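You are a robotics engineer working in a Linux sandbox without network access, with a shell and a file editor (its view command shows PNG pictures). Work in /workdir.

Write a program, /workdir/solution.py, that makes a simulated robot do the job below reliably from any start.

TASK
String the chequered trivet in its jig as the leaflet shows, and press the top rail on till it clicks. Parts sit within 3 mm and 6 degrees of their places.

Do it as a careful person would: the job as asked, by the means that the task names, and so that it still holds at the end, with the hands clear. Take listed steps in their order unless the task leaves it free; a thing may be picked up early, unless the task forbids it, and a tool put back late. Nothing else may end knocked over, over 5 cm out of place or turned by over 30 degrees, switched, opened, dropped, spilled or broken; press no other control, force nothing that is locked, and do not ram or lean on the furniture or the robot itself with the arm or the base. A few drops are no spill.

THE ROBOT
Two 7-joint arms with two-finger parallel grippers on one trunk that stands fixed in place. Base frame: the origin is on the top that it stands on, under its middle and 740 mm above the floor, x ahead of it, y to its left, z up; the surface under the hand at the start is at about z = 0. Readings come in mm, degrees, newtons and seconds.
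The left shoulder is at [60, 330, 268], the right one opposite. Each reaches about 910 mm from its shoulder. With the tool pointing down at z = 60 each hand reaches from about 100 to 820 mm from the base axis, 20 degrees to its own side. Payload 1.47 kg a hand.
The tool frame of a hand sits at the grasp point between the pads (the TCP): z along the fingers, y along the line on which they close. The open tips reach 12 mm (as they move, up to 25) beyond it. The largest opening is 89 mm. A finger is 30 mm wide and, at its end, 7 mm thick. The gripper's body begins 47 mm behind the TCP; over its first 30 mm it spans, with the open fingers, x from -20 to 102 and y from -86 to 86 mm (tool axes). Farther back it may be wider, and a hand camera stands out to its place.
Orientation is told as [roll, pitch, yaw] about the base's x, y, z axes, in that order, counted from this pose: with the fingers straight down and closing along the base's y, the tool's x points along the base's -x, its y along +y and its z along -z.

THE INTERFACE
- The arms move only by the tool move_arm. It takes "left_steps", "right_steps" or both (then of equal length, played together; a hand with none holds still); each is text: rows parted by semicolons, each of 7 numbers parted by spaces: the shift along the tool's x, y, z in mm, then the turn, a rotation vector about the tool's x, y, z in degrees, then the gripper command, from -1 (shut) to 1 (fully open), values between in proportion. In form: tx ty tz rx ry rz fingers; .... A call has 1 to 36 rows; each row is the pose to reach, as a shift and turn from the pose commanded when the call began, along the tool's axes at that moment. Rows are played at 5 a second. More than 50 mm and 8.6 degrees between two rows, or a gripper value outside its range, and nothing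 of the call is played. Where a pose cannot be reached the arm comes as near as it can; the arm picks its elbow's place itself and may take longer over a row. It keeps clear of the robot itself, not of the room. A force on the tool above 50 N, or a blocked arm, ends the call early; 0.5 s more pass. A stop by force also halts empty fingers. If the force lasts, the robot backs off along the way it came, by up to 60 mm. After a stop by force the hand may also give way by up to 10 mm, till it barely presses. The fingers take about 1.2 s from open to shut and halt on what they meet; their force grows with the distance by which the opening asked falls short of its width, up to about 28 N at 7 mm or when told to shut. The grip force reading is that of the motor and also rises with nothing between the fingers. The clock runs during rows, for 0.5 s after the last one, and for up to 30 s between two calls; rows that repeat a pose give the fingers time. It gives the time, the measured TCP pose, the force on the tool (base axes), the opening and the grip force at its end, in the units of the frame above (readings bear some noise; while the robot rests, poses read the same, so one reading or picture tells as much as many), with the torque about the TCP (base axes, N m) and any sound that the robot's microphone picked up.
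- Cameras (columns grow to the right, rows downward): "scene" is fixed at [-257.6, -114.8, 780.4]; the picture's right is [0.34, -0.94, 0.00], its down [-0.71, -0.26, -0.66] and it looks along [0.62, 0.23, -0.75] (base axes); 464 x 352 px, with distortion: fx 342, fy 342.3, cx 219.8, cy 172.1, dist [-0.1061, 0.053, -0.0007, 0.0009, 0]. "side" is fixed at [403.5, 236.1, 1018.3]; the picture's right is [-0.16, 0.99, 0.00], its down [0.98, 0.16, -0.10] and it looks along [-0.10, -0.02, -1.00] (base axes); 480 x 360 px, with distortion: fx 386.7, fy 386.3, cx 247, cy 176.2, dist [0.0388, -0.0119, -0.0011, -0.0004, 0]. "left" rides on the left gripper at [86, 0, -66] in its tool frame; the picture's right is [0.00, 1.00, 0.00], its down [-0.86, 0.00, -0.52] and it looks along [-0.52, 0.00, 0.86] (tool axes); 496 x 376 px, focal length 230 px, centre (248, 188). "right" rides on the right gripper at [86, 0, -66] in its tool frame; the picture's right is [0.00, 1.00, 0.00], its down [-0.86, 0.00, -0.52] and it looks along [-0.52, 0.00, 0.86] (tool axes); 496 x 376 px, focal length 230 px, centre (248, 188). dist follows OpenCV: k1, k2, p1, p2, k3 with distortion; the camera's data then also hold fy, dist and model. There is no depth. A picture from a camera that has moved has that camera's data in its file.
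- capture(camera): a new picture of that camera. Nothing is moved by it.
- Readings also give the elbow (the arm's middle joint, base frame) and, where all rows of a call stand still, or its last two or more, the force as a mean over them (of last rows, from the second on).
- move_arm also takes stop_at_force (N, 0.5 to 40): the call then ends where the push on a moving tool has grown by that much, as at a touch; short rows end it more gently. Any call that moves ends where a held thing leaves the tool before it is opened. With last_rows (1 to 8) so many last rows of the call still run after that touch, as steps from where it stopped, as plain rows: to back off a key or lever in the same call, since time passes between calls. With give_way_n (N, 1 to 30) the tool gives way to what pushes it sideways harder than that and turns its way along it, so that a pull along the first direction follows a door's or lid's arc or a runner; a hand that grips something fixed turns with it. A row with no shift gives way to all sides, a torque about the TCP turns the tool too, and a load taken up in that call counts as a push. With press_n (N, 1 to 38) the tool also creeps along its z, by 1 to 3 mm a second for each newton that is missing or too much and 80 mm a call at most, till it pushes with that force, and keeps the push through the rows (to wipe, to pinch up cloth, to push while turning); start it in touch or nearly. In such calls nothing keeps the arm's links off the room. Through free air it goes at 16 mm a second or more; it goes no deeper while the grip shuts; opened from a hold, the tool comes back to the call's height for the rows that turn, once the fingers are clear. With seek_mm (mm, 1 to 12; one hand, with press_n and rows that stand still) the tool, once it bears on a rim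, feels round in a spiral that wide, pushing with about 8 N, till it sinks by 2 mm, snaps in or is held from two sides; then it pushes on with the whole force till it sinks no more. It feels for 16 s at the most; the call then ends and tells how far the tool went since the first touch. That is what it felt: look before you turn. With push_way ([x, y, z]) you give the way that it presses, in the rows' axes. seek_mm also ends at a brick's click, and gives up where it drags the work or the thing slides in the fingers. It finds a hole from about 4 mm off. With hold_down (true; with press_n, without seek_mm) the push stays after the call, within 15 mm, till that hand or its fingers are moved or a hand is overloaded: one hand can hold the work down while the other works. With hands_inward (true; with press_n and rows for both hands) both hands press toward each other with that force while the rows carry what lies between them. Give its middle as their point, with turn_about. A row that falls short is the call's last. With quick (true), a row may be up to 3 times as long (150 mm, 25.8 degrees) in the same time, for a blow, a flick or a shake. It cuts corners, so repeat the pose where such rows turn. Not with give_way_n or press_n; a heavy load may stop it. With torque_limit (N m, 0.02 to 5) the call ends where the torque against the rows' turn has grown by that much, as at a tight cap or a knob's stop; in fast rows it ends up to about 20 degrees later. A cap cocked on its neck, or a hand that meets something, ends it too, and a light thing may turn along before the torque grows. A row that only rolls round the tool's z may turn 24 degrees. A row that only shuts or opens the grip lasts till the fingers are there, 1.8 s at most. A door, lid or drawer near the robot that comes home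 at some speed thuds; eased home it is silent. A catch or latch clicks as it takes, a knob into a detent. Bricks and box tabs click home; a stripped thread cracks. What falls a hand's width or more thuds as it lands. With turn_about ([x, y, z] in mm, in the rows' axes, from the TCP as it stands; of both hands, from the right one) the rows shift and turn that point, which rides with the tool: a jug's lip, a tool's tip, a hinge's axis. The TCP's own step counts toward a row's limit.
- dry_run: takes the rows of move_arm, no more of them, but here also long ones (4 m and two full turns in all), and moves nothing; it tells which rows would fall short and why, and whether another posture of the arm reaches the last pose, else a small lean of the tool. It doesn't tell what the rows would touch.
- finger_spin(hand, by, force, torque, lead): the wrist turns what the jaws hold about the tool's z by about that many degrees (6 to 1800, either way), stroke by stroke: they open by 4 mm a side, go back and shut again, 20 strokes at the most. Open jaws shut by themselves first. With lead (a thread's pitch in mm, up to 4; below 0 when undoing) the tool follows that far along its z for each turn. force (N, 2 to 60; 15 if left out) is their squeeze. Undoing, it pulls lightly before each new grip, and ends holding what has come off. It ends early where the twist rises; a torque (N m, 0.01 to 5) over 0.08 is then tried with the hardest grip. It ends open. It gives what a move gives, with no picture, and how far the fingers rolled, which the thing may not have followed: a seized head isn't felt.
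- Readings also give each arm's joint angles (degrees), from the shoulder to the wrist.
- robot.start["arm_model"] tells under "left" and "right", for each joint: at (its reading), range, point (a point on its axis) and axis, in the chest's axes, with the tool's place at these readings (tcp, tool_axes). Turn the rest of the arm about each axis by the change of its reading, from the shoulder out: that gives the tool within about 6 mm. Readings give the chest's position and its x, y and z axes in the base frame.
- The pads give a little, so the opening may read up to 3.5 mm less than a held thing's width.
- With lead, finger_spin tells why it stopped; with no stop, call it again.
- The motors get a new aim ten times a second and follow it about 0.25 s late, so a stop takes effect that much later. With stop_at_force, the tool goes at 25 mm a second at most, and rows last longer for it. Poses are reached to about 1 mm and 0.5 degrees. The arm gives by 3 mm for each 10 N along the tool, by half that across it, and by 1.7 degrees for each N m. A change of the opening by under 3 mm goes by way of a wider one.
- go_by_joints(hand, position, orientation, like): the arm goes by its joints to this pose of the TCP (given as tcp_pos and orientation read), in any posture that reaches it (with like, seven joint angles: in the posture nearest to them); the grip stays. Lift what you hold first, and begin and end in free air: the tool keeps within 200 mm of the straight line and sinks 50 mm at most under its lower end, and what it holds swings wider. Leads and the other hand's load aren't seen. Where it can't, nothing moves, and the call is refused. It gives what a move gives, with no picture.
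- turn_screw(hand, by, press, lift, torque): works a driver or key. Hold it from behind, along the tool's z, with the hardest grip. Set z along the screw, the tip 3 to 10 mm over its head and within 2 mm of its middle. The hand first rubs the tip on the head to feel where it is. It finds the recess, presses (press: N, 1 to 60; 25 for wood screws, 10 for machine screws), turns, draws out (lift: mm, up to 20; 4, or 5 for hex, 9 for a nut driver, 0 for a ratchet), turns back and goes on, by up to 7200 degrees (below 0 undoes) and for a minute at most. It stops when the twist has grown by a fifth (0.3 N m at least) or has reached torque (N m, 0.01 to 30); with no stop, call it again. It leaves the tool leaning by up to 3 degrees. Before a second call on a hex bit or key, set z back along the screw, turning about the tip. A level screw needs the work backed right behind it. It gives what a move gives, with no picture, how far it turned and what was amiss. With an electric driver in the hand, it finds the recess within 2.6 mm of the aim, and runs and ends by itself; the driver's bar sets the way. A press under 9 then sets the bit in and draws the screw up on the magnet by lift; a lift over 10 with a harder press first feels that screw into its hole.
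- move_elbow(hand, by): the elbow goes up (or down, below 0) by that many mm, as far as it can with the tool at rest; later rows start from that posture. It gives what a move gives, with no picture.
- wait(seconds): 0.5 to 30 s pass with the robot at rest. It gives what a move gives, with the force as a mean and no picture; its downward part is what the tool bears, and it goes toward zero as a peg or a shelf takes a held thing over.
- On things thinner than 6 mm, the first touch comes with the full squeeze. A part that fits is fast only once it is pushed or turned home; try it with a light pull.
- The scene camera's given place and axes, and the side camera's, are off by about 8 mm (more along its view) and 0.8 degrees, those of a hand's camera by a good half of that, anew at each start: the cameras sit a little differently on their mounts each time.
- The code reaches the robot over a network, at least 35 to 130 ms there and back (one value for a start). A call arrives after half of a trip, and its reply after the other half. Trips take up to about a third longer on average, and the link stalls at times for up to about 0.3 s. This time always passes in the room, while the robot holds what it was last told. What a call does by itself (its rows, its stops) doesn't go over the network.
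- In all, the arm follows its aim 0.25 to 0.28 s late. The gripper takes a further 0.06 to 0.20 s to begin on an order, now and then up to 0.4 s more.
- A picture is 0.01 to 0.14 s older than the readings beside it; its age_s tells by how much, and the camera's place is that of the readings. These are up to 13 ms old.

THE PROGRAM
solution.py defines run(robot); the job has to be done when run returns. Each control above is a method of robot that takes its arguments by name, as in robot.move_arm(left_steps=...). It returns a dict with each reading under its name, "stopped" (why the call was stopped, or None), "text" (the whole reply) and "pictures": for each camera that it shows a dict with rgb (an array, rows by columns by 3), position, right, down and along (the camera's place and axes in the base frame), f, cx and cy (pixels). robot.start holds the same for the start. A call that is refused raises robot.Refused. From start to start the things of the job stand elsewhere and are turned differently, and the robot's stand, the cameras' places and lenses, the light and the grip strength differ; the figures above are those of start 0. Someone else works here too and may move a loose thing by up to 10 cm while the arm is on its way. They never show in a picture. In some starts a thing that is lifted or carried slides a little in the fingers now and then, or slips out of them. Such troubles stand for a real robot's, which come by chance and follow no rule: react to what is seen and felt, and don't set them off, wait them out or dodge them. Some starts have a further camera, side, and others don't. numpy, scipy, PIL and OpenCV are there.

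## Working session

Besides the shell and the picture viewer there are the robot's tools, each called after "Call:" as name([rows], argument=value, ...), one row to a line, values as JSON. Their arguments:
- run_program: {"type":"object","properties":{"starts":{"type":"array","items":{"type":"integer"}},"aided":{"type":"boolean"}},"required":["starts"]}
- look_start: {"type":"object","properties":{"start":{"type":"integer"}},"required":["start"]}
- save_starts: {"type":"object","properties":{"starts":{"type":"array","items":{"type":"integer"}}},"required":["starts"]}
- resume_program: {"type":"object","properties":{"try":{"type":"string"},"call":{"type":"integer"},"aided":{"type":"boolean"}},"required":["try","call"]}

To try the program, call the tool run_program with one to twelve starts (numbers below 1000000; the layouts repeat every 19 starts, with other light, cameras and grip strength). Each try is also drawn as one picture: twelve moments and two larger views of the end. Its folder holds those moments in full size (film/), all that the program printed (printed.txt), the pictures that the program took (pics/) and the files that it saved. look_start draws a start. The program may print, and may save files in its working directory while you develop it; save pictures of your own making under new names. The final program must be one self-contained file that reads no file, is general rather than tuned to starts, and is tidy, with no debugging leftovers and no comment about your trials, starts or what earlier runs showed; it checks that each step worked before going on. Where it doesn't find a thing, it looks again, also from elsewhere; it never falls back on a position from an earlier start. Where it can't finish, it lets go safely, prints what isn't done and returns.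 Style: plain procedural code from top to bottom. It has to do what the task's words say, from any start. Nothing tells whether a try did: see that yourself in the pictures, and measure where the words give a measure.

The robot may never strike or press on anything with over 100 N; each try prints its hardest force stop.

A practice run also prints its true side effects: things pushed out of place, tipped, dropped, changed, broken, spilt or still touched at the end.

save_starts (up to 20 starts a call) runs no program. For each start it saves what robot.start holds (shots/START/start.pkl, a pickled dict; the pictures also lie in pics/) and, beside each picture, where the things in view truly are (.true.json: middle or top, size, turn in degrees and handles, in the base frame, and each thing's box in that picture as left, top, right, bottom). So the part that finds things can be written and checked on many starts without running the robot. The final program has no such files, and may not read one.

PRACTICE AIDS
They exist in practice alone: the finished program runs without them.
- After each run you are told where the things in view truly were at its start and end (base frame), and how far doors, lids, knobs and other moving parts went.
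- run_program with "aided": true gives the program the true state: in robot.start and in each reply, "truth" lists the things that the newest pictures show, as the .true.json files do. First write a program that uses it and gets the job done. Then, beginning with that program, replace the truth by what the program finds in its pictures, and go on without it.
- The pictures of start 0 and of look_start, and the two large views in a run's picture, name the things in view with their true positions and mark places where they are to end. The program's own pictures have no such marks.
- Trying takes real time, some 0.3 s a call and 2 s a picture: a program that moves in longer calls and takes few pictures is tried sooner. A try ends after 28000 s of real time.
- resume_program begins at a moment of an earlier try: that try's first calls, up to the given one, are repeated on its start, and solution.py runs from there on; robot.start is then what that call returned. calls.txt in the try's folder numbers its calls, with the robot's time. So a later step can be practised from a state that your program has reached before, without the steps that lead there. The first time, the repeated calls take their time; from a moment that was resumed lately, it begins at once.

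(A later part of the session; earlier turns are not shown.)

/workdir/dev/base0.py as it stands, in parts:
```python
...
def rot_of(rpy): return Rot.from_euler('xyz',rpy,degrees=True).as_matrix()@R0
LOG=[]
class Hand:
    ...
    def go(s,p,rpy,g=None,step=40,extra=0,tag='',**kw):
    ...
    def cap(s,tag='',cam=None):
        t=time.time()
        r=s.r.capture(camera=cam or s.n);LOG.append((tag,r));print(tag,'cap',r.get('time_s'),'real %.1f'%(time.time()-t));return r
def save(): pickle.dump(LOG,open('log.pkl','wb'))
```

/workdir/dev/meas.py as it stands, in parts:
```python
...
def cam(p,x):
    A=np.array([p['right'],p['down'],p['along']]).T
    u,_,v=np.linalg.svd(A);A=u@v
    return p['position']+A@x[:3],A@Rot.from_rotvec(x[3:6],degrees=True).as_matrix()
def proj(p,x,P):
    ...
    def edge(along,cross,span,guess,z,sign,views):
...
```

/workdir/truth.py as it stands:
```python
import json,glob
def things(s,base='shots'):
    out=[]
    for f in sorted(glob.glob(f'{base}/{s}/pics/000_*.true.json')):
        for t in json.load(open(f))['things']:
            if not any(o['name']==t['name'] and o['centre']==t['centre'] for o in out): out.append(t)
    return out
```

```bash
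cd /workdir && cp dev/base0.py solution.py && cat >> solution.py <<'E'
import sys
def G(gap): return gap/44.4-1
def near(r,name,p):
    T=[t for t in r['truth'] if name in t['name']]
    return min(T,key=lambda t:np.linalg.norm(np.array(t['centre'])-p)) if T else None
def P(H,r): return np.array(r[H.n+'_tcp_pos'])
def mv(H,p,yaw,**k):
    r=H.go(p,[0,0,yaw],**k)
    if r.get('heard'): print('EV heard',r['heard'],k.get('tag'))
    if r['stopped']: H.p=np.r_[H.p[:2],P(H,r)[2]]
    return r
def settle(H,p,yaw):
    for i in range(4):
        r=mv(H,p,yaw,tag='settle')
        if np.linalg.norm((P(H,r)-p)[:2])<.45: break
    return r
J=np.array([330,-9.7])
def pick(H,name,xy,zg,yaw):
    xy=np.array(xy,float)
    mv(H,np.r_[xy,175],yaw,tag='over',g=G(24))
    settle(H,np.r_[xy,zg+(45 if zg<80 else 70)],yaw)
    mv(H,np.r_[xy,zg],yaw,tag='down',step=15)
    r=mv(H,np.r_[xy,zg],yaw,tag='grip',g=-1)
    e=rot_of([0,0,yaw]).T@(P(H,r)-np.r_[xy,zg]);print('EV grip',name,e.round(1),r[H.n+'_finger_gap'])
    mv(H,np.r_[xy,zg+8],yaw,tag='lift')
    mv(H,np.r_[xy,185],yaw,tag='lift',step=25)
def thread(H,name,zg,along,seat,rel,top,errs):
    yaw=90 if H.n=='left' else -90
    t=J+[0,along]
    mv(H,np.r_[t,185],yaw,tag='carry')
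    for e in errs+[(0,0),(0,1),(0,-1),(1,0),(-1,0)]:
        p=t+e
        settle(H,np.r_[p,122+zg+5],yaw)
        r=mv(H,np.r_[p,122+zg-8],yaw,tag='enter',step=4,stop_at_force=5)
        print('EV enter',name,along,'err',e,'at',(P(H,r)-np.r_[t,122+zg]).round(1),'F',r[H.n+'_wrist_force'],'STOP' if r['stopped'] else 'in',near(r,name,P(H,r))['centre'],near(r,'rod rail',P(H,r))['centre'])
        if not r['stopped']: break
    r=mv(H,np.r_[t,rel],yaw,tag='lower',step=5,stop_at_force=8)
    print('EV lower',P(H,r),r[H.n+'_wrist_force'],r['stopped'])
    if name=='top': return
    r=mv(H,H.p,yaw,tag='open',g=G(20))
    mv(H,np.r_[t,top+25+10],yaw,tag='above')
    mv(H,H.p,yaw,tag='narrow',g=G(7))
    r=mv(H,np.r_[t,top+25-4],yaw,tag='feel',step=4,stop_at_force=4)
    print('EV feel',name,(P(H,r)-[0,0,25+top]).round(1),r[H.n+'_wrist_force'],r[H.n+'_finger_gap'],bool(r['stopped']),{k:v for k,v in near(r,name,np.r_[t,top-10]).items() if k in('centre','yaw','tilt')})
    mv(H,np.r_[t,185],yaw,tag='up',step=25)
def run(robot):
    sys.stdout=open('out.txt','w')
    L=Hand(robot,'left');R=Hand(robot,'right');LOG.append(('start',robot.start))
    X,pts=pickle.load(open('/workdir/dev/ba17.pkl','rb'))
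    def ex(name,xy):
        t=near(robot.start,name,np.r_[xy,10])
        q=pts[np.linalg.norm(pts[:,:2]-xy,axis=1)<13][:,:2]
        return q.mean(0) if len(q)==(1 if name=='pale' else 2) else np.array(xy)
    try:
        mv(R,[330,-400,300],-60,tag='park')
        pick(L,'rod rail',[410,182],86,92)
        mv(L,np.r_[J,150],90,tag='carry');settle(L,np.r_[J,108],90)
        r=mv(L,np.r_[J,78],90,tag='seat',step=5,stop_at_force=12);print('EV seat',P(L,r),r['left_wrist_force'])
        mv(L,L.p+[0,0,1.5],90);mv(L,L.p,90,g=G(20));mv(L,np.r_[J,185],90,step=25)
        E=[[(2.6,0),(2,0),(1.4,0)],[(0,2.6),(0,2),(0,1.4)],[(-2.6,0),(-2,0),(-1.4,0)],[(0,-2.6),(0,-2),(0,-1.4)]]
        for k,(xy,yaw,a) in enumerate([([416,-31.5],150,48.75),([248,121.6],66,29.25),([238,200],136,-48.75),([347,173],149,-29.25)]):
            pick(L,'pale',ex('pale',xy),42,yaw);thread(L,'pale',42,a,33,99 if k%2 else 79,72,E[k])
        for k,(xy,yaw) in enumerate([([299,125.6],17),([226,-67],62)]):
            pick(L,'dark',ex('dark',xy),27,yaw);thread(L,'dark',27,0,33+19.5*k,99,52.5+19.5*k,E[k])
        for k,(xy,yaw,a) in enumerate([([394,321],110,9.75),([465,112],-6,-9.75)]):
            pick(L,'pale',ex('pale',xy),42,yaw);thread(L,'pale',42,a,72,138 if k else 116,111,[])
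        pick(L,'dark',ex('dark',[428,54]),27,77);thread(L,'dark',27,39,72,102,91.5,E[2])
        mv(L,[330,420,320],60,tag='park');mv(R,[330,-300,200],-60,tag='x')
        for xy,yaw,a,z in [([195,-191],-69,39,91.5),([321,-284],-42,-39,72),([497,-278],-32,-39,91.5)]:
            pick(R,'dark',ex('dark',xy),27,yaw);thread(R,'dark',27,a,z,z+30,z+19.5,[])
        pick(R,'top rail',[414,-218],27,-84);thread(R,'top',27,0,111,136,130.5,[(2.2,0),(0,2),(0,1.3)])
        r=mv(R,R.p,-90,g=G(22));print('EV rel',near(r,'top rail',P(R,r)))
        mv(R,np.r_[J,175],-90);mv(R,R.p,-90,g=-1)
        for f in (4,10,16,22,28,35):
            r=mv(R,np.r_[J,145],-90,step=3,stop_at_force=f,tag='press');print('EV press',f,P(R,r),r['right_wrist_force'],r.get('heard'),near(r,'top rail',P(R,r)))
            if r.get('heard'): break
            mv(R,np.r_[J,166],-90)
        mv(R,np.r_[J,200],-90)
        R.go([300,-10,150],[0,-10,0],g=1);r=R.cap('end')
        print('EV end',[(t['name'][6:10],t['centre'],t['yaw'],t['tilt']) for t in r['truth']])
    finally:
        sys.stdout.flush();save()
E
```

```text
(no output)
```

Call:
run_program(starts=[17,36], aided=true)

```text
start 17: the program ran to its end; ended at 388 s after 317 calls; force stops 0; side effects: none; picture: runs/010_start17/film.png
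truly, at the start (base frame, mm): rod rail middle [410.0, 182.0, 72.0], turned -88.0 degrees; large pale block middle [394.0, 321.0, 19.0], turned -70.0 degrees; large dark block middle [299.0, 126.0, 10.0], turned -163.0 degrees; large pale block middle [416.0, -32.0, 19.0], turned 150.0 degrees; large dark block middle [195.0, -191.0, 10.0], turned -69.0 degrees; large pale block middle [248.0, 121.0, 19.0], turned -114.0 degrees; large dark block middle [226.0, -67.0, 10.0], turned -118.0 degrees; large pale block middle [238.0, 200.0, 19.0], turned 136.0 degrees; large dark block middle [428.0, 54.0, 10.0], turned 77.0 degrees; large pale block middle [465.0, 112.0, 19.0], turned 174.0 degrees; large dark block middle [497.0, -278.0, 10.0], turned 148.0 degrees; large pale block middle [347.0, 173.0, 19.0], turned -31.0 degrees; large dark block middle [321.0, -284.0, 10.0], turned 138.0 degrees; top rail middle [414.0, -218.0, 10.0], turned 96.0 degrees; rail holder middle [410.0, 182.0, 13.0], turned -88.0 degrees; trivet leaflet middle [620.0, 61.0, 133.0], turned -91.0 degrees
truly, at the end (base frame, mm): rod rail middle [330.0, -10.0, 68.0], turned -90.0 degrees; large pale block middle [330.0, 0.0, 71.0], turned -90.0 degrees; large dark block middle [330.0, -10.0, 43.0], turned -90.0 degrees; large pale block middle [330.0, 38.0, 52.0], turned 89.0 degrees; large dark block middle [331.0, 29.0, 100.0], turned -90.0 degrees; large pale block middle [330.0, 19.0, 52.0], turned -90.0 degrees; large dark block middle [489.0, -42.0, 6.0], turned -13.0 degrees; large pale block middle [331.0, -58.0, 52.0], turned 90.0 degrees; large dark block middle [331.0, 29.0, 81.0], turned 90.0 degrees; large pale block middle [330.0, -19.0, 71.0], turned -90.0 degrees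; large dark block middle [331.0, -48.0, 100.0], turned 90.0 degrees; large pale block middle [331.0, -39.0, 52.0], turned -90.0 degrees; large dark block middle [331.0, -48.0, 81.0], turned 90.0 degrees; top rail middle [330.0, -10.0, 120.0], turned 90.0 degrees; rail holder middle [410.0, 182.0, 13.0], turned -88.0 degrees; trivet leaflet middle [620.0, 61.0, 133.0], turned -91.0 degrees

start 36: the program ran to its end; ended at 428 s after 360 calls; force stops 1, the hardest at 50 N; side effects: tv comb is still touched; picture: runs/010_start36/film.png
truly, at the start (base frame, mm): rod rail middle [410.0, 182.0, 72.0], turned -88.0 degrees; large pale block middle [394.0, 321.0, 19.0], turned -70.0 degrees; large dark block middle [299.0, 126.0, 10.0], turned -163.0 degrees; large pale block middle [416.0, -32.0, 19.0], turned 150.0 degrees; large dark block middle [195.0, -191.0, 10.0], turned -69.0 degrees; large pale block middle [248.0, 121.0, 19.0], turned -114.0 degrees; large dark block middle [226.0, -67.0, 10.0], turned -118.0 degrees; large pale block middle [238.0, 200.0, 19.0], turned 136.0 degrees; large dark block middle [428.0, 54.0, 10.0], turned 77.0 degrees; large pale block middle [465.0, 112.0, 19.0], turned 174.0 degrees; large dark block middle [497.0, -278.0, 10.0], turned 148.0 degrees; large pale block middle [347.0, 173.0, 19.0], turned -31.0 degrees; large dark block middle [321.0, -284.0, 10.0], turned 138.0 degrees; top rail middle [414.0, -218.0, 10.0], turned 96.0 degrees; rail holder middle [410.0, 182.0, 13.0], turned -88.0 degrees; trivet leaflet middle [620.0, 61.0, 133.0], turned -91.0 degrees
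truly, at the end (base frame, mm): rod rail middle [295.0, 397.0, 253.0], turned -121.0 degrees; large pale block middle [298.0, 406.0, 238.0], turned -120.0 degrees; large dark block middle [233.0, 14.0, 6.0], turned -62.0 degrees; large pale block middle [318.0, 440.0, 239.0], turned 60.0 degrees; large dark block middle [244.0, 37.0, 10.0], turned 123.0 degrees; large pale block middle [308.0, 423.0, 238.0], turned -120.0 degrees; large dark block middle [428.0, 29.0, 6.0], turned 85.0 degrees; large pale block middle [269.0, 356.0, 237.0], turned 60.0 degrees; large dark block middle [456.0, 54.0, 6.0], turned 90.0 degrees; large pale block middle [487.0, 8.0, 6.0], turned -162.0 degrees; large dark block middle [431.0, -311.0, 10.0], turned 152.0 degrees; large pale block middle [279.0, 373.0, 237.0], turned -121.0 degrees; large dark block middle [212.0, -50.0, 6.0], turned 171.0 degrees; top rail middle [264.0, -13.0, 6.0], turned 72.0 degrees; rail holder middle [410.0, 182.0, 13.0], turned -88.0 degrees; trivet leaflet middle [620.0, 61.0, 133.0], turned -91.0 degrees
```

```bash
cd /workdir && grep ^EV runs/010_start17/out.txt | sed 's/large //g' | cut -c1-210; echo; grep ^EV runs/010_start36/out.txt | cut -c1-190 | head -50
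```

```text
EV grip rod rail [-0.6 -1.   0.4] 3.0
EV seat [330.8  -9.9  81.5] [-3.5, 3.8, 7.5]
EV grip pale [ 0.7  0.2 -0.2] 12.5
EV enter pale 48.75 err (2.6, 0) at [ 4.  -0.8  0.6] F [-0.2, -0.2, 0.8] STOP [334.0, 38.0, 142.0] [330.0, -10.0, 68.0]
EV enter pale 48.75 err (2, 0) at [ 2.9 -0.6  0.7] F [0.1, 0.0, 1.3] STOP [333.0, 39.0, 142.0] [330.0, -10.0, 68.0]
EV enter pale 48.75 err (1.4, 0) at [ 1.6 -0.3 -7.9] F [-0.8, 1.1, -0.5] in [332.0, 39.0, 133.0] [331.0, -10.0, 68.0]
EV lower [330.3  38.   80.4] [0.3, 0.2, -0.2] None
EV feel pale [329.2  39.   -0.6] [0.5, 0.3, 0.7] 7.0 True {'centre': [330.0, 39.0, 52.0], 'yaw': 90.0, 'tilt': 0}
EV grip pale [-0.2 -0.3 -0.6] 12.4
EV enter pale 29.25 err (0, 2.6) at [0.8 2.8 0.7] F [0.4, -0.4, 0.4] STOP [331.0, 22.0, 142.0] [330.0, -10.0, 68.0]
EV enter pale 29.25 err (0, 2) at [-0.3  1.9 -8.5] F [0.4, -1.0, -0.8] in [330.0, 21.0, 132.0] [330.0, -9.0, 69.0]
EV lower [331.1  18.9  98.4] [0.1, -0.2, -0.5] None
EV feel pale [330.7  19.1  -0.5] [-0.3, 0.6, -0.3] 6.8 True {'centre': [330.0, 20.0, 52.0], 'yaw': -91.0, 'tilt': 0}
EV grip pale [ 0.9  1.2 -0.3] 12.3
EV enter pale -48.75 err (-2.6, 0) at [-2.5 -1.4 -8.2] F [-1.0, -0.5, 0.5] in [328.0, -59.0, 133.0] [329.0, -10.0, 68.0]
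EV lower [330.  -58.6  77.8] [-0.1, 0.0, 0.1] None
EV feel pale [330.4 -59.8  -0.6] [0.3, 0.3, 1.6] 7.0 True {'centre': [331.0, -58.0, 52.0], 'yaw': 90.0, 'tilt': 1}
EV grip pale [-0.   0.4 -1.5] 12.5
EV enter pale -29.25 err (0, -2.6) at [ 0.3 -3.1  1.9] F [0.0, 1.2, 0.7] STOP [330.0, -42.0, 142.0] [330.0, -10.0, 68.0]
EV enter pale -29.25 err (0, -2) at [ 0.1 -2.6 -9.1] F [0.8, 1.4, 0.4] in [330.0, -42.0, 131.0] [330.0, -11.0, 69.0]
EV lower [330.6 -38.6  98.6] [0.1, -0.2, 0.0] None
EV feel pale [331.2 -39.2  -0.6] [-0.5, 0.0, 0.6] 6.4 True {'centre': [331.0, -39.0, 52.0], 'yaw': -90.0, 'tilt': 0}
EV grip dark [ 0.2 -1.3  0. ] 12.5
EV enter dark 0 err (2.6, 0) at [ 2.8 -0.4 -9.1] F [-0.6, -0.3, -0.2] in [333.0, -10.0, 123.0] [331.0, -10.0, 68.0]
EV lower [329.9 -10.2  98.1] [0.5, 0.3, -0.2] None
EV feel dark [330.1  -9.4  -0.6] [-0.6, 0.6, 0.5] 6.8 True {'centre': [330.0, -10.0, 43.0], 'yaw': -90.0, 'tilt': 0}
EV grip dark [ 0.6 -0.4 -0.4] 12.1
EV enter dark 0 err (0, 2.6) at [ 1.2  1.9 -7.9] F [0.4, 0.1, 0.6] in [331.0, -7.0, 123.0] [330.0, -9.0, 69.0]
EV lower [330.3  -9.9  97.9] [-0.4, 0.6, 0.4] None
EV feel dark [330.6  -9.4  10.2] [0.7, 0.5, 0.0] 12.5 True {'centre': [331.0, -10.0, 78.0], 'yaw': -90.0, 'tilt': 4}
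EV heard thud over
EV grip pale [1.5 0.1 0. ] 12.4
EV enter pale 9.75 err (0, 0) at [ 0.6 -0.9 -7.8] F [-0.4, 0.6, -0.1] in [331.0, 0.0, 133.0] [330.0, -10.0, 68.0]
EV lower [330.3  -0.5 114.5] [0.4, -0.1, 0.0] None
EV feel pale [330.    0.4  -4.7] [0.4, -0.3, 0.4] 6.8 False {'centre': [331.0, -1.0, 71.0], 'yaw': -93.0, 'tilt': 0}
EV grip pale [ 0.6  0.  -0.8] 12.5
EV enter pale -9.75 err (0, 0) at [ 0.2 -0.9 -8.9] F [0.0, 0.4, 0.4] in [330.0, -20.0, 132.0] [330.0, -10.0, 68.0]
EV lower [330.2 -20.5 137.6] [-1.0, 0.5, -0.5] None
EV feel pale [330.  -19.8  -4.2] [0.4, -0.5, 0.2] 6.8 False {'centre': [330.0, -19.0, 71.0], 'yaw': -91.0, 'tilt': 0}
EV grip dark [-0.2 -1.6  0.3] 12.5
EV enter dark 39 err (-2.6, 0) at [-2.  -0.5 -8.5] F [-0.1, 0.5, 0.9] in [328.0, 29.0, 123.0] [329.0, -10.0, 68.0]
EV lower [330.7  28.3 102. ] [-0.7, 0.5, -0.6] None
EV feel dark [331.7  28.6  -0.9] [-0.6, -1.2, 0.5] 6.8 True {'centre': [331.0, 28.0, 81.0], 'yaw': 90.0, 'tilt': 0}
EV grip dark [0.5 0.4 1. ] 12.4
EV enter dark 39 err (0, 0) at [ 0.7  0.7 -8.7] F [-0.7, -0.9, 0.3] in [331.0, 28.0, 124.0] [330.0, -10.0, 68.0]
EV lower [330.6  30.6 122. ] [0.3, -0.4, 0.2] None
EV feel dark [330.9  30.9  -1.1] [-0.7, 0.1, 0.6] 6.9 True {'centre': [331.0, 29.0, 100.0], 'yaw': -90.0, 'tilt': 0}
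EV grip dark [0.2 0.6 0.8] 12.2
EV enter dark -39 err (0, 0) at [ 0.2  0.5 -9.4] F [0.6, 0.0, 0.7] in [330.0, -48.0, 121.0] [330.0, -10.0, 68.0]
EV lower [331.  -47.9 101.6] [0.2, -2.4, 1.0] None
EV feel dark [331.4 -46.4  -0.8] [0.0, 0.0, 0.5] 6.8 True {'centre': [331.0, -48.0, 81.0], 'yaw': 90.0, 'tilt': 0}
EV grip dark [-0.3  0.5 -0.5] 12.6
EV enter dark -39 err (0, 0) at [ 1.   0.7 -7.1] F [0.1, 0.2, 0.4] in [331.0, -48.0, 124.0] [330.0, -10.0, 68.0]
EV lower [331.4 -47.8 122.4] [0.7, -0.6, 0.8] None
EV feel dark [331.5 -47.9  -1.2] [-0.8, -0.2, 1.2] 6.8 True {'centre': [331.0, -48.0, 100.0], 'yaw': 90.0, 'tilt': 0}
EV grip top rail [ 0.9  0.4 -0.1] 12.4
EV enter top 0 err (2.2, 0) at [3.3 0.4 0.4] F [-0.3, -0.3, 0.2] STOP [333.0, -10.0, 132.0] [330.0, -10.0, 68.0]
EV enter top 0 err (0, 2) at [ 0.9  2.2 -8.1] F [-0.5, -1.5, 0.9] in [331.0, -9.0, 123.0] [331.0, -9.0, 69.0]
EV heard snap lower
EV lower [330.9  -8.5 137.6] [-1.5, -0.4, 3.2] None
EV rel {'name': 'top rail', 'centre': [330.0, -10.0, 120.0], 'size': [117.0, 12.0, 19.0], 'yaw': 90.0, 'tilt': 0, 'foot_top_z': [111.0, 130.0]}
EV press 4 [331.1  -9.  153.8] [-0.5, -0.6, 1.3] None {'name': 'top rail', 'centre': [330.0, -10.0, 120.0], 'size': [117.0, 12.0, 19.0], 'yaw': 90.0, 'tilt': 0, 'foot_top_z': [111.0, 130.0]}
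EV press 10 [332.   -9.  153.9] [0.0, -0.3, 0.4] None {'name': 'top rail', 'centre': [330.0, -10.0, 120.0], 'size': [117.0, 12.0, 19.0], 'yaw': 90.0, 'tilt': 0, 'foot_top_z': [111.0, 130.0]}
EV press 16 [331.7  -8.6 153.9] [0.4, 0.4, 0.5] None {'name': 'top rail', 'centre': [330.0, -10.0, 120.0], 'size': [117.0, 12.0, 19.0], 'yaw': 90.0, 'tilt': 0, 'foot_top_z': [111.0, 130.0]}
EV press 22 [332.7  -8.9 154. ] [0.5, -0.2, 0.7] None {'name': 'top rail', 'centre': [329.0, -10.0, 120.0], 'size': [117.0, 12.0, 19.0], 'yaw': 90.0, 'tilt': 0, 'foot_top_z': [110.0, 130.0]}
EV press 28 [333.9  -8.9 153.7] [-0.6, -7.8, 22.8] None {'name': 'top rail', 'centre': [333.0, -9.0, 120.0], 'size': [117.0, 12.0, 19.0], 'yaw': 90.0, 'tilt': 2, 'foot_top_z': [110.0, 130.0]}
EV press 35 [334.   -7.6 153.7] [-0.8, -6.7, 21.6] None {'name': 'top rail', 'centre': [333.0, -9.0, 120.0], 'size': [117.0, 12.0, 19.0], 'yaw': 90.0, 'tilt': 2, 'foot_top_z': [110.0, 130.0]}
EV end [('il', [330.0, -10.0, 68.0], -90.0, 0), ('pale', [330.0, 0.0, 71.0], -90.0, 0), ('dark', [330.0, -10.0, 43.0], -90.0, 0), ('pale', [330.0, 38.0, 52.0], 89.0, 0), ('dark', [331.0, 29.0, 100.0], -90.0, 0)

EV grip rod rail [ 0.4  0.6 -0.1] 2.8
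EV seat [330.2 -10.6  82.1] [-1.2, -0.7, 7.7]
EV grip pale [-0.4  0.4  0.5] 12.6
EV enter pale 48.75 err (2.6, 0) at [ 3.4 -0.5 -0.7] F [0.0, 0.4, 1.5] STOP [333.0, 38.0, 142.0] [330.0, -10.0, 68.0]
EV enter pale 48.75 err (2, 0) at [ 1.8 -0.3 -8.2] F [0.7, 0.4, 0.0] in [332.0, 38.0, 134.0] [331.0, -10.0, 68.0]
EV lower [330.4  38.9  78.7] [-0.4, 0.8, -0.4] None
EV feel pale [330.5  38.5  -0.5] [-0.1, -0.2, 0.7] 6.9 True {'centre': [331.0, 38.0, 52.0], 'yaw': 90.0, 'tilt': 0}
EV grip pale [1.  0.7 0.5] 12.3
EV enter pale 29.25 err (0, 2.6) at [ 0.8  1.6 -0.2] F [0.3, -0.1, 1.1] STOP [331.0, 22.0, 142.0] [330.0, -10.0, 68.0]
EV enter pale 29.25 err (0, 2) at [ 0.5  1.4 -0.2] F [-0.2, 0.4, 1.0] STOP [331.0, 22.0, 142.0] [330.0, -10.0, 68.0]
EV enter pale 29.25 err (0, 1.4) at [-0.1  1.3 -0.2] F [0.3, 1.0, 0.5] STOP [330.0, 22.0, 142.0] [330.0, -10.0, 68.0]
EV enter pale 29.25 err (0, 0) at [-0.5  0.1 -8.2] F [-0.2, 0.7, -0.3] in [330.0, 20.0, 134.0] [330.0, -10.0, 68.0]
EV lower [329.9  19.8  99.4] [0.6, -0.2, 0.1] None
EV feel pale [ 3.31e+02  1.82e+01 -3.00e-01] [0.9, -0.7, 1.0] 6.7 True {'centre': [330.0, 20.0, 52.0], 'yaw': -90.0, 'tilt': 0}
EV grip pale [-1.  -0.1 -0.3] 12.5
EV enter pale -48.75 err (-2.6, 0) at [-2.2 -0.2 -8.3] F [0.7, 0.6, 0.4] in [328.0, -60.0, 133.0] [329.0, -10.0, 68.0]
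EV lower [330.2 -58.6  78.7] [0.3, 0.6, 0.7] None
EV feel pale [330.6 -58.6  -0.4] [-0.1, 0.1, 0.3] 7.1 True {'centre': [330.0, -60.0, 52.0], 'yaw': 90.0, 'tilt': 0}
EV grip pale [-0.3  0.3  0.9] 12.4
EV enter pale -29.25 err (0, -2.6) at [ 0.6 -2.6 -0.5] F [0.2, -0.6, 0.4] STOP [331.0, -42.0, 142.0] [330.0, -10.0, 68.0]
EV enter pale -29.25 err (0, -2) at [ 0.5 -2.5 -0.7] F [-0.9, 0.2, 0.8] STOP [331.0, -42.0, 142.0] [330.0, -10.0, 68.0]
EV enter pale -29.25 err (0, -1.4) at [ 0.8 -2.4 -0.9] F [0.0, -0.7, 0.4] STOP [331.0, -42.0, 142.0] [330.0, -10.0, 68.0]
EV enter pale -29.25 err (0, 0) at [ 0.5 -0.2 -8.7] F [-0.1, 0.1, -0.5] in [331.0, -40.0, 134.0] [330.0, -10.0, 68.0]
EV lower [329.8 -39.1  98.2] [0.5, -0.2, -0.4] None
EV feel pale [330.5 -39.5  -0.5] [0.2, -0.3, 1.3] 6.6 True {'centre': [330.0, -40.0, 52.0], 'yaw': -89.0, 'tilt': 0}
EV grip dark [-0.   0.6  0.1] 12.4
EV enter dark 0 err (2.6, 0) at [ 3.3  0.1 -0.4] F [0.1, 0.7, 1.3] STOP [333.0, -9.0, 132.0] [330.0, -10.0, 68.0]
EV enter dark 0 err (2, 0) at [ 1.8 -0.2 -7.9] F [-0.1, -0.7, -0.2] in [332.0, -10.0, 124.0] [331.0, -10.0, 68.0]
EV lower [329.1  -9.1  98.8] [0.3, 0.2, 0.2] None
EV feel dark [329.7  -9.9   9.9] [0.3, 0.0, -0.2] 12.7 True {'centre': [330.0, -10.0, 78.0], 'yaw': -90.0, 'tilt': 4}
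EV heard thud over
EV grip dark [-1.2  0.7  0.5] 12.5
EV enter dark 0 err (0, 2.6) at [-0.3  3.2 -7.1] F [-0.7, -1.3, 1.1] in [330.0, -8.0, 125.0] [330.0, -9.0, 69.0]
EV lower [329.9  -9.6  98.8] [0.1, 0.4, 0.3] None
EV feel dark [330.6  -9.6   9.6] [1.1, 1.0, -0.1] 12.5 True {'centre': [331.0, -10.0, 78.0], 'yaw': -90.0, 'tilt': 4}
EV grip pale [ 2.8  1.2 -1.2] 12.4
EV enter pale 9.75 err (0, 0) at [0.3 0.4 6.4] F [-0.1, 0.7, 0.9] STOP [330.0, 3.0, 147.0] [330.0, -4.0, 75.0]
EV enter pale 9.75 err (0, 1) at [0.1 1.1 6.4] F [-0.3, 0.7, 1.5] STOP [330.0, 4.0, 147.0] [330.0, -4.0, 75.0]
EV enter pale 9.75 err (0, -1) at [ 0.1 -0.7  5.8] F [-0.3, -0.7, 0.7] STOP [330.0, 2.0, 146.0] [330.0, -5.0, 74.0]
EV enter pale 9.75 err (1, 0) at [ 2.  -0.5  5. ] F [-0.7, 0.3, -0.1] STOP [332.0, 2.0, 145.0] [331.0, -6.0, 73.0]
EV enter pale 9.75 err (-1, 0) at [ 1.1 -3.3  3.3] F [0.7, -0.4, -0.8] STOP [331.0, -1.0, 144.0] [330.0, -10.0, 68.0]
EV lower [331.5  -3.4 116.6] [0.3, -0.2, 0.4] None
EV feel pale [332.3  -2.8  -2.9] [-0.7, -0.6, -0.2] 6.8 False {'centre': [330.0, -1.0, 52.0], 'yaw': -90.0, 'tilt': 0}
EV grip pale [-3.4 -2.7 -0.6] 12.3
EV enter pale -9.75 err (0, 0) at [ 2.3 -2.6  0.8] F [-1.1, 0.2, 0.9] STOP [332.0, -25.0, 142.0] [330.0, -10.0, 68.0]
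EV enter pale -9.75 err (0, 1) at [ 2.1 -1.1  0.7] F [0.6, -0.5, 0.7] STOP [332.0, -24.0, 142.0] [330.0, -10.0, 68.0]
EV enter pale -9.75 err (0, -1) at [ 2.  -3.8  0.8] F [-0.1, 0.3, -0.5] STOP [332.0, -27.0, 142.0] [330.0, -10.0, 68.0]
EV enter pale -9.75 err (1, 0) at [ 3.3 -3.1  0.8] F [-0.3, 0.9, 0.8] STOP [333.0, -26.0, 142.0] [330.0, -10.0, 68.0]
EV enter pale -9.75 err (-1, 0) at [ 1.3 -2.9  0.8] F [-0.1, -0.1, 1.1] STOP [331.0, -26.0, 142.0] [330.0, -10.0, 68.0]
EV lower [331.8 -22.7 164.7] [0.2, 0.4, 0.7] stopped in row 3 (left hand): the force on the tool changed by as much as was asked; the commanded pose now lies on the row's line, as far along 
```

View /workdir/runs/010_start17/film.png

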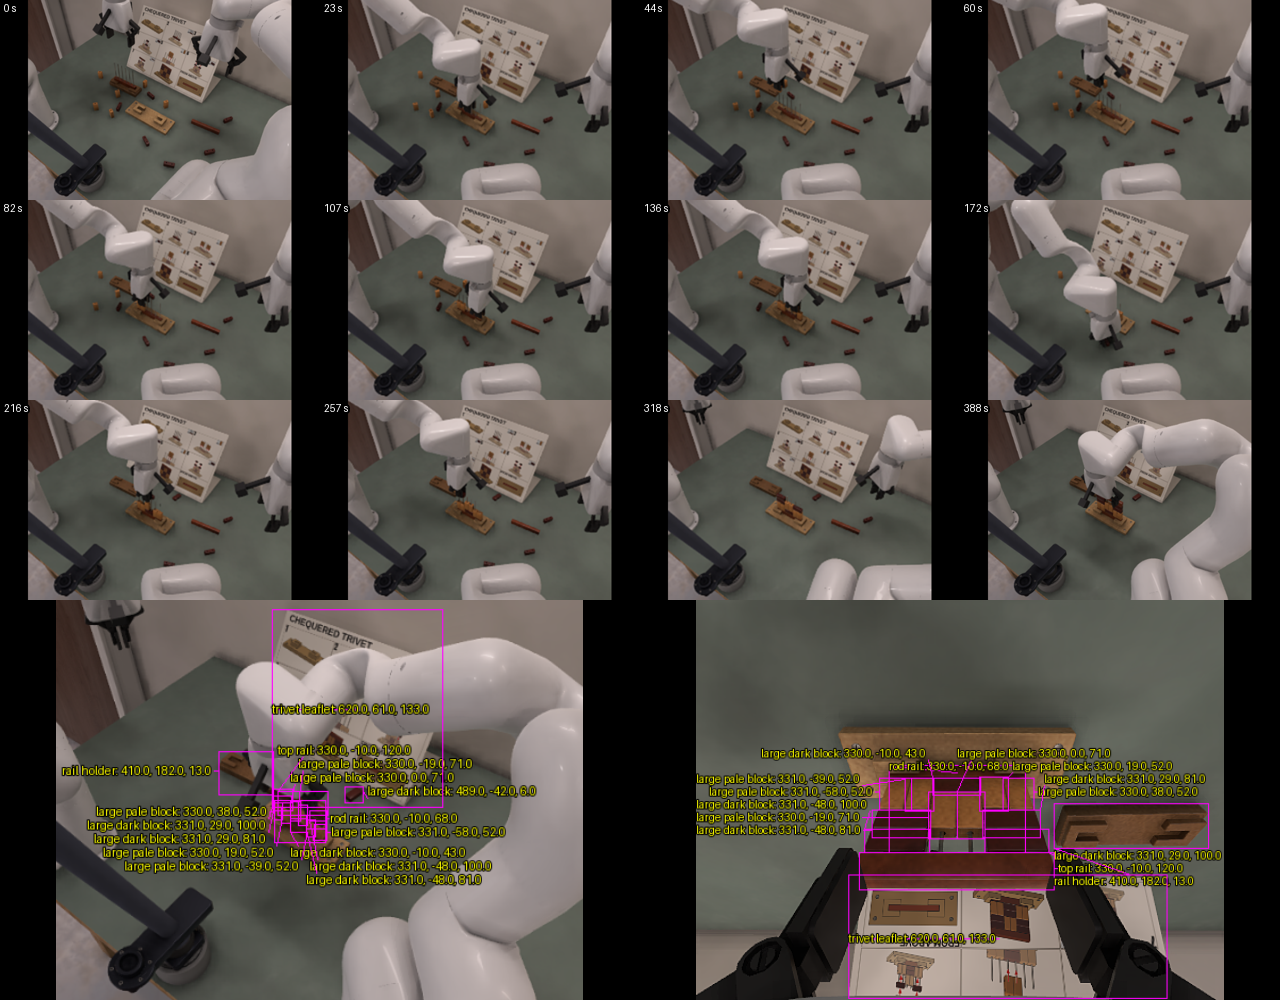

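```bash
mkdir -p /workdir/src && cd /workdir && cat > src/a_head.py <<'E'
"""String the chequered trivet in its jig and press the top rail on.

The hand cameras find the jig, the leaflet and the loose parts, and are calibrated on the jig's screws.
Each part is looked at once more from close by, picked, threaded with a force stop and felt for its seat.
Lengths are in mm, angles in degrees, forces in N.
"""
from itertools import permutations, product
from types import SimpleNamespace

import cv2
import numpy as np
from scipy import ndimage
from scipy.optimize import least_squares
from scipy.spatial.transform import Rotation

# The kit. Sizes are (length, width, height) of a thing as it stands in the trivet or on the table.
PITCH = 19.5
SIZES = {
    'pale': (19.4, 12.0, 39.0),
    'dark': (39.0, 12.0, 19.4),
    'top rail': (117.0, 12.0, 19.4),
    'rod rail': (117.0, 12.0, 108.0),
    'holder': (148.0, 52.0, 18.0),
    'jig': (198.0, 71.0, 14.0),
}
SCREWS = np.array([[u, v, 7.6] for u in (-87.05, 87.05) for v in (-22.95, 22.95)])
BRACKETS = (142.0, 36.0, 30.0)
LEAFLET = (420.0, 175.0, 265.0)
RAIL_TOP = 33.3
ROD_TIPS = 122.0
E
cat > src/b_geom.py <<'E'


# ---------------------------------------------------------------- geometry

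def turn_z(yaw):
    c, s = np.cos(np.radians(yaw)), np.sin(np.radians(yaw))
    return np.array([[c, -s, 0], [s, c, 0], [0, 0, 1]])


def wrap(angle, period=360):
    return (angle + period / 2) % period - period / 2


def bearing(vector):
    return np.degrees(np.arctan2(vector[1], vector[0]))


def make_thing(kind, size, x, y, yaw, floor=0.0):
    """A box that stands on the height floor, with its length along yaw."""
    return SimpleNamespace(kind=kind, size=np.array(size, float), yaw=float(yaw),
                           centre=np.array([x, y, floor + size[2] / 2]))


def on_thing(thing, points):
    """Base coordinates of points given in the thing's own frame."""
    return thing.centre + np.asarray(points, float) @ turn_z(thing.yaw).T


def corners(thing):
    return on_thing(thing, np.array(list(product((-0.5, 0.5), repeat=3))) * thing.size)


def leaflet_points(leaflet, points):
    """Base coordinates of (along, behind, up) points, counted from the middle of the leaflet's front edge."""
    return np.r_[leaflet[:2], 0] + np.asarray(points, float) @ turn_z(leaflet[2]).T
E
cat > src/c_vision.py <<'E'


# ---------------------------------------------------------------- pictures

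def make_view(picture, mount=(0, 0, 0, 0, 0, 0)):
    """A pinhole view with maps of how much redder and yellower than the green table each pixel is."""
    rgb, f, cx, cy = picture['rgb'], picture['f'], picture['cx'], picture['cy']
    if 'dist' in picture:
        given = np.array([[f, 0, cx], [0, picture['fy'], cy], [0, 0, 1]])
        wanted = np.array([[f, 0, cx], [0, f, cy], [0, 0, 1]])
        rgb = cv2.undistort(rgb, given, np.array(picture['dist']), None, wanted)
    rgb = cv2.GaussianBlur(rgb.astype(np.float32), (0, 0), 0.6)
    r, g, b = cv2.split(rgb + 4)
    red, yellow = np.log(r / g), np.log(g / b)
    lit = g > 0.4 * np.median(g)
    greenest = lit & (red < np.percentile(red[lit], 10) + 0.05)
    red -= np.median(red[greenest])
    yellow -= np.median(yellow[greenest])
    u, _, vt = np.linalg.svd(np.array([picture['right'], picture['down'], picture['along']]).T)
    view = SimpleNamespace(
        f=f, middle=np.array([cx, cy]), given=(np.array(picture['position']), u @ vt),
        red=red, yellow=yellow, light=(r + g) / (2 * np.median(g[greenest])),
        table=(cv2.GaussianBlur(red, (0, 0), 0.8) < 0.07) & (g > 0.3 * np.median(g[greenest])),
        wood=red > 0.2)
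    view.tint = (np.exp(red) - 1) * g / np.median(g[greenest])
    set_mount(view, mount)
    return view


def set_mount(view, mount):
    """Correct the view's place by the shift and turn of the camera on its mount."""
    origin, axes = view.given
    view.origin = origin + axes @ np.asarray(mount[:3])
    view.axes = axes @ Rotation.from_rotvec(mount[3:], degrees=True).as_matrix()


def project(view, points):
    q = (np.asarray(points) - view.origin) @ view.axes
    return q[..., :2] / np.maximum(q[..., 2:], 1e-3) * view.f + view.middle


def back_project(view, pixel, height):
    ray = view.axes @ np.r_[(np.asarray(pixel) - view.middle) / view.f, 1]
    return view.origin + ray * (height - view.origin[2]) / min(ray[2], -1e-3)


def sample(image, pixels):
    """The image's values at these pixels, and 0 outside of it."""
    return ndimage.map_coordinates(image.astype(np.float32, copy=False), [pixels[..., 1], pixels[..., 0]], order=1)


def silhouette(shape, pixels, grow=0):
    mask = np.zeros(shape, np.uint8)
    hull = cv2.convexHull(np.clip(pixels, -4000, 4000).astype(np.float32))
    cv2.fillConvexPoly(mask, np.round(hull * 16).astype(np.int32), 1, shift=4)
    return cv2.dilate(mask, np.ones((2 * grow + 1, 2 * grow + 1), np.uint8)) > 0


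def find_plate(view, kind, colour):
    """The best match for a flat rectangular thing of this colour mask with table around it: (score, thing)."""
    size, cell = SIZES[kind], 4.0
    x, y = np.meshgrid(np.arange(-200, 900, cell), np.arange(-900, 900, cell), indexing='ij')
    pixels = project(view, np.stack([x, y, np.full_like(x, 0.7 * size[2])], -1))
    own, table = sample(colour, pixels), sample(view.table, pixels)
    offsets = np.stack(np.meshgrid(*[np.arange(-35, 36) * cell] * 2, indexing='ij'), -1)
    best = (-1.0, None)
    for yaw in range(0, 180, 5):
        beyond = (np.abs(offsets @ turn_z(yaw)[:2, :2]) - np.array(size[:2]) / 2).max(-1)
        inside, ring = (beyond < 0).astype(np.float32), ((beyond > 6) & (beyond < 18)).astype(np.float32)
        score = np.minimum(cv2.filter2D(own - table, -1, inside / inside.sum()),
                           0.25 + cv2.filter2D(table - own, -1, ring / ring.sum()))
        score += 0.2 * cv2.filter2D(own, -1, inside / inside.sum() - ring / ring.sum())
        at = np.unravel_index(np.argmax(score), score.shape)
        if score[at] > best[0]:
            best = (float(score[at]), make_thing(kind, size, x[at], y[at], yaw))
    return best


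def find_jig(view):
    return find_plate(view, 'jig', view.wood & (view.yellow > 0.2) & (view.light > 0.9))


def outline_edges(view, thing, reach):
    """Points of the thing's outline in its own frame, their normals in the picture, and where the edge is seen."""
    own = np.array(list(product((-0.5, 0.5), repeat=3))) * thing.size
    pixels = project(view, on_thing(thing, own))
    hull = cv2.convexHull(pixels.astype(np.float32), returnPoints=False).ravel()
    points, normals = [], []
    for i, j in zip(hull, np.roll(hull, -1)):
        side = pixels[j] - pixels[i]
        length = np.linalg.norm(side)
        count = int(np.clip(length / 1.5, 1, 24))
        margin = min(0.5, 2.0 / length)
        points += [own[i] + t * (own[j] - own[i]) for t in np.linspace(margin, 1 - margin, count)]
        normals += [np.array([side[1], -side[0]]) / length] * count
    points, normals = np.array(points), np.array(normals)
    start = project(view, on_thing(thing, points))
    steps = np.arange(-reach - 2, reach + 2.01, 0.25)
    lines = start[:, None] + steps[None, :, None] * normals[:, None]
    tint, rows = sample(view.tint, lines), np.arange(len(points))
    fall = tint[:, :-8] - tint[:, 8:]
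    at = 4 + np.clip(np.argmax(fall * (sample(view.table, lines[:, 8:] + 1.5 * normals[:, None]) + 0.2), 1),
                     4, fall.shape[1] - 5)
    window = at[:, None] + np.arange(-8, 9)
    slope = np.maximum(-np.diff(tint[rows[:, None], window], axis=1), 0) ** 2
    offset = (slope * (steps[window[:, 1:]] - 0.125)).sum(1) / (slope.sum(1) + 1e-9)
    seen = start + offset[:, None] * normals
    valid = (sample(view.wood, seen - 1.5 * normals) > 0.5) & (sample(view.table, seen + 3 * normals) > 0.5)
    return points[valid], normals[valid], seen[valid], len(points)


def fit_outline(view, thing, reaches=(3, 2, 1)):
    """Shift and turn the thing till its outline lies on the edges; sets match, the share of it that does."""
    thing.match = 0.0
    for reach in reaches:
        points, normals, seen, count = outline_edges(view, thing, reach)
        if len(points) < 8:
            return thing
        start = np.r_[thing.centre[:2], thing.yaw, 0]

        def misses(values):
            thing.centre[:2], thing.yaw = values[:2], values[2]
            miss = ((seen - project(view, on_thing(thing, points))) * normals).sum(1) - values[3]
            return np.r_[miss, (values - start) * [0.02, 0.02, 0.02, 1.5]]

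        result = least_squares(misses, start, loss='cauchy', f_scale=0.5, max_nfev=15)
        left = misses(result.x)[:-4]
    thing.match = float(np.exp(-0.5 * ((left + result.x[3]) / 0.8) ** 2).sum() / count)
    return thing


def find_screws(view, jig):
    """The jig's screws that this view shows: their numbers and pixels."""
    cell, radius, found = 0.25, 3.8, []
    grid = np.stack(np.meshgrid(*[np.arange(-40, 41) * cell] * 2, [0.0]), -1)[:, :, 0]
    distance = np.linalg.norm(grid[18:-18, 18:-18], axis=-1)
    disc = np.clip((distance - radius) / 0.8 + 0.5, 0, 1).astype(np.float32)
    used = (distance < radius + 1.6).astype(np.float32)
    for number, place in enumerate(on_thing(jig, SCREWS)):
        pixels = project(view, place + grid)
        if sample(np.ones_like(view.red), pixels).min() < 1:
            continue
        patch = sample(view.red + view.yellow, pixels)
        score = np.nan_to_num(cv2.matchTemplate(patch, disc, cv2.TM_CCOEFF_NORMED, mask=used))
        i, j = np.unravel_index(np.argmax(score), score.shape)
        if score[i, j] > 0.8 and 0 < min(i, j) and max(i, j) < len(score) - 1:
            peak = [(a - c) / (2 * (a - 2 * b + c)) for a, b, c in (score[i, j - 1:j + 2], score[i - 1:i + 2, j])]
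            shift = (np.array([j, i]) + peak - len(score) // 2) * cell
            found.append((number, project(view, place + np.r_[shift, 0])))
    return found


def adjust_cameras(jig, sightings):
    """Fit the jig's place and the cameras' mounts to the screws in sightings of (camera, view, screws)."""
    cameras = sorted({camera for camera, _, _ in sightings})

    def misses(values):
        jig.centre[:2], jig.yaw = values[:2], values[2]
        places, mounts = on_thing(jig, SCREWS), values[3:].reshape(-1, 6)
        miss = [(mounts / [30, 30, 30, 4, 4, 4]).ravel()]
        for camera, view, screws in sightings:
            set_mount(view, mounts[cameras.index(camera)])
            miss += [project(view, places[number]) - pixel for number, pixel in screws]
        return np.concatenate(miss)

    start = np.r_[jig.centre[:2], jig.yaw, np.zeros(6 * len(cameras))]
    result = least_squares(misses, start, loss='soft_l1', f_scale=0.3)
    error = np.sqrt(np.mean(misses(result.x)[6 * len(cameras):] ** 2))
    return dict(zip(cameras, result.x[3:].reshape(-1, 6))), error
E
cat > dev/lib.py <<'E'
import sys,glob,types,pickle,numpy as np,cv2
sys.path[:0]=['/workdir','/workdir/dev']
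from mont import mont
from truth import things
S=types.ModuleType('S')
exec(compile(''.join(open(f).read() for f in sorted(glob.glob('/workdir/src/*.py'))),'solution','exec'),S.__dict__)
np.set_printoptions(precision=2,suppress=True,linewidth=200)
def draw(im,view,pts,col=(0,255,0),s=1):
    h=cv2.convexHull(np.clip(S.project(view,pts),-3000,3000).astype(np.float32))
    cv2.polylines(im,[np.round(((h+.5)*s-.5)*16).astype(np.int32)],True,col,1,cv2.LINE_AA,4)
def bgr(p,s=1):
    im=p['rgb']
    if 'dist' in p:
        im=cv2.undistort(im,np.array([[p['f'],0,p['cx']],[0,p['fy'],p['cy']],[0,0,1]]),np.array(p['dist']))
    return cv2.resize(im[...,::-1],None,fx=s,fy=s,interpolation=cv2.INTER_CUBIC)
SHOTS=sorted(int(d.split('/')[-1]) for d in glob.glob('/workdir/shots/*'))
E
cat > dev/t_jig.py <<'E'
from lib import *
import time
for s in sorted(SHOTS,key=lambda s:s%19):
    st=pickle.load(open(f'shots/{s}/start.pkl','rb'));out=[]
    lf=[t for t in things(s) if 'trivet leaflet' in t['name']][0]
    t0=time.time();best=(-1,None)
    for c,p in st['pictures'].items():
        sc,j=S.find_jig(S.make_view(p));out.append(f'{c[:2]} {sc:.2f} {j.centre[0]:.0f},{j.centre[1]:.0f},{j.yaw:.0f}')
        if sc>best[0]:best=(sc,j)
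    j=best[1];rel=S.turn_z(lf['yaw']).T@(j.centre-lf['centre'])
    print(s%19,s,' | '.join(out),'rel',rel[:2].round(),round(S.wrap(j.yaw-lf['yaw'],180)))
print(time.time()-t0)
E
python dev/t_jig.py
```

```text
0 0 sc 1.09 320,164,45 | ri 0.63 332,152,45 | le 0.44 340,144,50 | si 1.01 336,148,45 rel [  83. -302.] -1
0 19 sc 0.38 -200,-488,0 | ri 0.22 488,-20,50 | le 0.39 332,156,40 | si 0.97 340,156,45 rel [  75. -282.] -1
0 3002 sc 0.97 320,156,45 | ri 0.65 332,152,45 | le 0.67 336,152,45 | si 1.04 336,136,45 rel [  92. -271.] -1
1 1 sc 1.05 320,8,90 | ri 0.42 520,-128,90 | le 1.06 328,-12,90 | si 1.13 328,-16,90 rel [ -18. -264.] 0
1 20 sc 0.96 336,-16,90 | ri 1.11 328,-8,90 | le 1.09 332,-8,90 | si 1.03 336,0,90 rel [ -26. -264.] 0
1 6005 sc 1.02 336,-16,90 | ri 1.05 332,-16,90 | le 0.69 328,-12,90 | si 1.10 332,-4,90 rel [ -30. -260.] 0
2 2 sc 1.09 332,12,90 | ri 1.09 328,-16,90 | le 0.98 336,-4,90 | si 1.07 332,-12,90 rel [  28. -279.] 2
2 21 sc 1.07 336,-4,90 | ri 1.08 328,-16,90 | le 0.76 324,-12,90 | si 1.07 324,-12,90 rel [  28. -279.] 2
2 9008 sc 1.02 348,-4,90 | ri 1.05 328,-8,90 | le 1.06 332,-4,90 | si 1.05 320,-8,90 rel [  16. -276.] 2
3 3 sc 1.07 312,84,90 | ri 0.75 332,92,90 | le 0.75 332,104,90 | si 1.10 320,100,90 rel [ -19. -300.] -1
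3 22 sc 1.07 324,108,90 | ri 0.24 804,352,60 | le 1.03 332,92,90 | si 1.09 328,96,90 rel [ -15. -292.] -1
4 4 sc 1.05 284,-60,90 | ri 0.05 856,156,0 | le 1.05 280,-64,90 | si 1.06 292,-52,90 rel [  35. -279.] 1
5 5 sc 1.00 336,-72,90 | ri 1.06 328,-68,90 | le 0.07 384,108,0 | si 1.03 328,-52,90 rel [  29. -294.] 0
6 6 sc 1.05 336,48,90 | ri 0.61 328,32,90 | le 0.23 848,-40,90 | si 1.06 336,28,90 rel [  17. -271.] -1
6 2001 sc 1.09 340,60,90 | ri 0.34 820,396,70 | le 0.06 544,-28,90 | si 1.08 332,40,90 rel [ -16. -267.] -1
7 7 sc 1.07 288,-8,90 | ri 1.03 292,-16,90 | le 1.00 276,-16,90 | si 1.08 288,-8,90 rel [  56. -259.] -2
7 26 sc 1.00 280,-8,90 | ri 1.03 280,-16,90 | le 0.32 500,-72,90 | si 1.14 280,-4,90 rel [  52. -267.] -2
7 5004 sc 1.05 276,0,90 | ri 1.08 272,-12,90 | le 0.43 508,-140,90 | si 1.14 284,-4,90 rel [  52. -263.] -2
8 8 sc 1.10 296,-12,90 | ri 0.20 764,308,145 | le 0.44 284,-12,90 | si 1.10 284,-12,90 rel [ -30. -268.] 0
8 8007 sc 1.07 280,-24,90 | ri 0.30 864,-172,0 | le 0.93 280,-8,90 | si 1.05 280,-8,90 rel [ -18. -284.] 0
9 9 sc 1.03 296,-56,90 | ri 0.87 276,-72,90 | le 1.03 284,-56,90 | si 1.03 280,-48,90 rel [  -4. -273.] 0
10 10 sc 1.07 308,44,90 | ri 1.01 336,32,90 | le 1.13 332,36,90 | si 1.14 320,36,90 rel [ -30. -286.] -1
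11 11 sc 1.07 332,-16,90 | ri 1.09 324,-16,90 | le 1.08 336,-4,90 | si 1.07 332,-8,90 rel [   6. -295.] 0
12 12 sc 1.10 324,352,90 | ri 0.58 336,328,90 | le 1.01 332,340,90 | si 1.06 336,348,90 rel [ -12. -295.] 0
12 31 sc 1.02 312,344,90 | ri 0.95 328,328,90 | le 1.03 328,340,90 | si 1.04 332,336,90 rel [   4. -287.] 0
12 1000 sc 1.09 344,344,90 | ri 1.04 328,336,90 | le 1.04 332,340,90 | si 1.08 324,328,90 rel [  -4. -275.] 0
13 13 sc 1.02 276,-8,90 | ri 1.00 284,-8,90 | le 0.59 280,-12,90 | si 1.12 288,-8,90 rel [  -2. -281.] 0
13 4003 sc 1.06 296,-4,90 | ri 0.21 852,388,75 | le 0.97 284,-8,90 | si 1.12 276,-8,90 rel [  -2. -293.] 0
14 14 sc 1.06 352,-84,90 | ri 1.12 328,-64,90 | le 0.88 332,-44,90 | si 1.10 336,-60,90 rel [   4. -291.] 0
14 7006 sc 0.97 340,-64,90 | ri 1.09 328,-64,90 | le 1.10 328,-56,90 | si 1.05 332,-48,90 rel [  -4. -291.] 0
15 15 sc 1.12 324,-52,90 | ri 1.11 336,-56,90 | le 1.07 320,-60,90 | si 1.09 320,-64,90 rel [  32. -276.] -2
16 16 sc 1.01 336,-160,90 | ri 0.53 336,-160,90 | le 0.79 700,-212,80 | si 1.04 328,-156,90 rel [ -86. -210.] 0
17 17 sc 1.09 320,-12,90 | ri 1.07 332,-12,90 | le 1.09 324,-12,90 | si 1.11 336,-12,90 rel [  78. -283.] 1
17 36 sc 1.11 332,-32,90 | ri 1.08 328,-4,90 | le 0.78 328,-20,90 | si 1.06 336,-4,90 rel [  98. -286.] 1
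17 55 sc 1.05 328,-16,90 | ri 0.95 328,-8,90 | le 0.79 332,-8,90 | si 1.08 320,0,90 rel [  66. -299.] 1
17 74 sc 1.10 340,-16,90 | ri 1.10 328,-12,90 | le 1.12 332,-4,90 | si 1.10 336,-4,90 rel [  70. -287.] 1
17 93 sc 1.11 320,-12,90 | ri 1.04 332,-12,90 | le 1.00 332,-4,90 | si 1.12 336,4,90 rel [  62. -283.] 1
17 112 sc 0.96 312,-8,90 | ri 1.10 328,-4,90 | le 1.10 332,-12,90 | si 1.06 328,-12,90 rel [  70. -291.] 1
18 18 sc 1.02 344,-8,90 | ri 1.06 328,-12,90 | le 1.13 324,-8,90 | si 1.12 328,-8,90 rel [ -11. -286.] -2
2.3741774559020996
```

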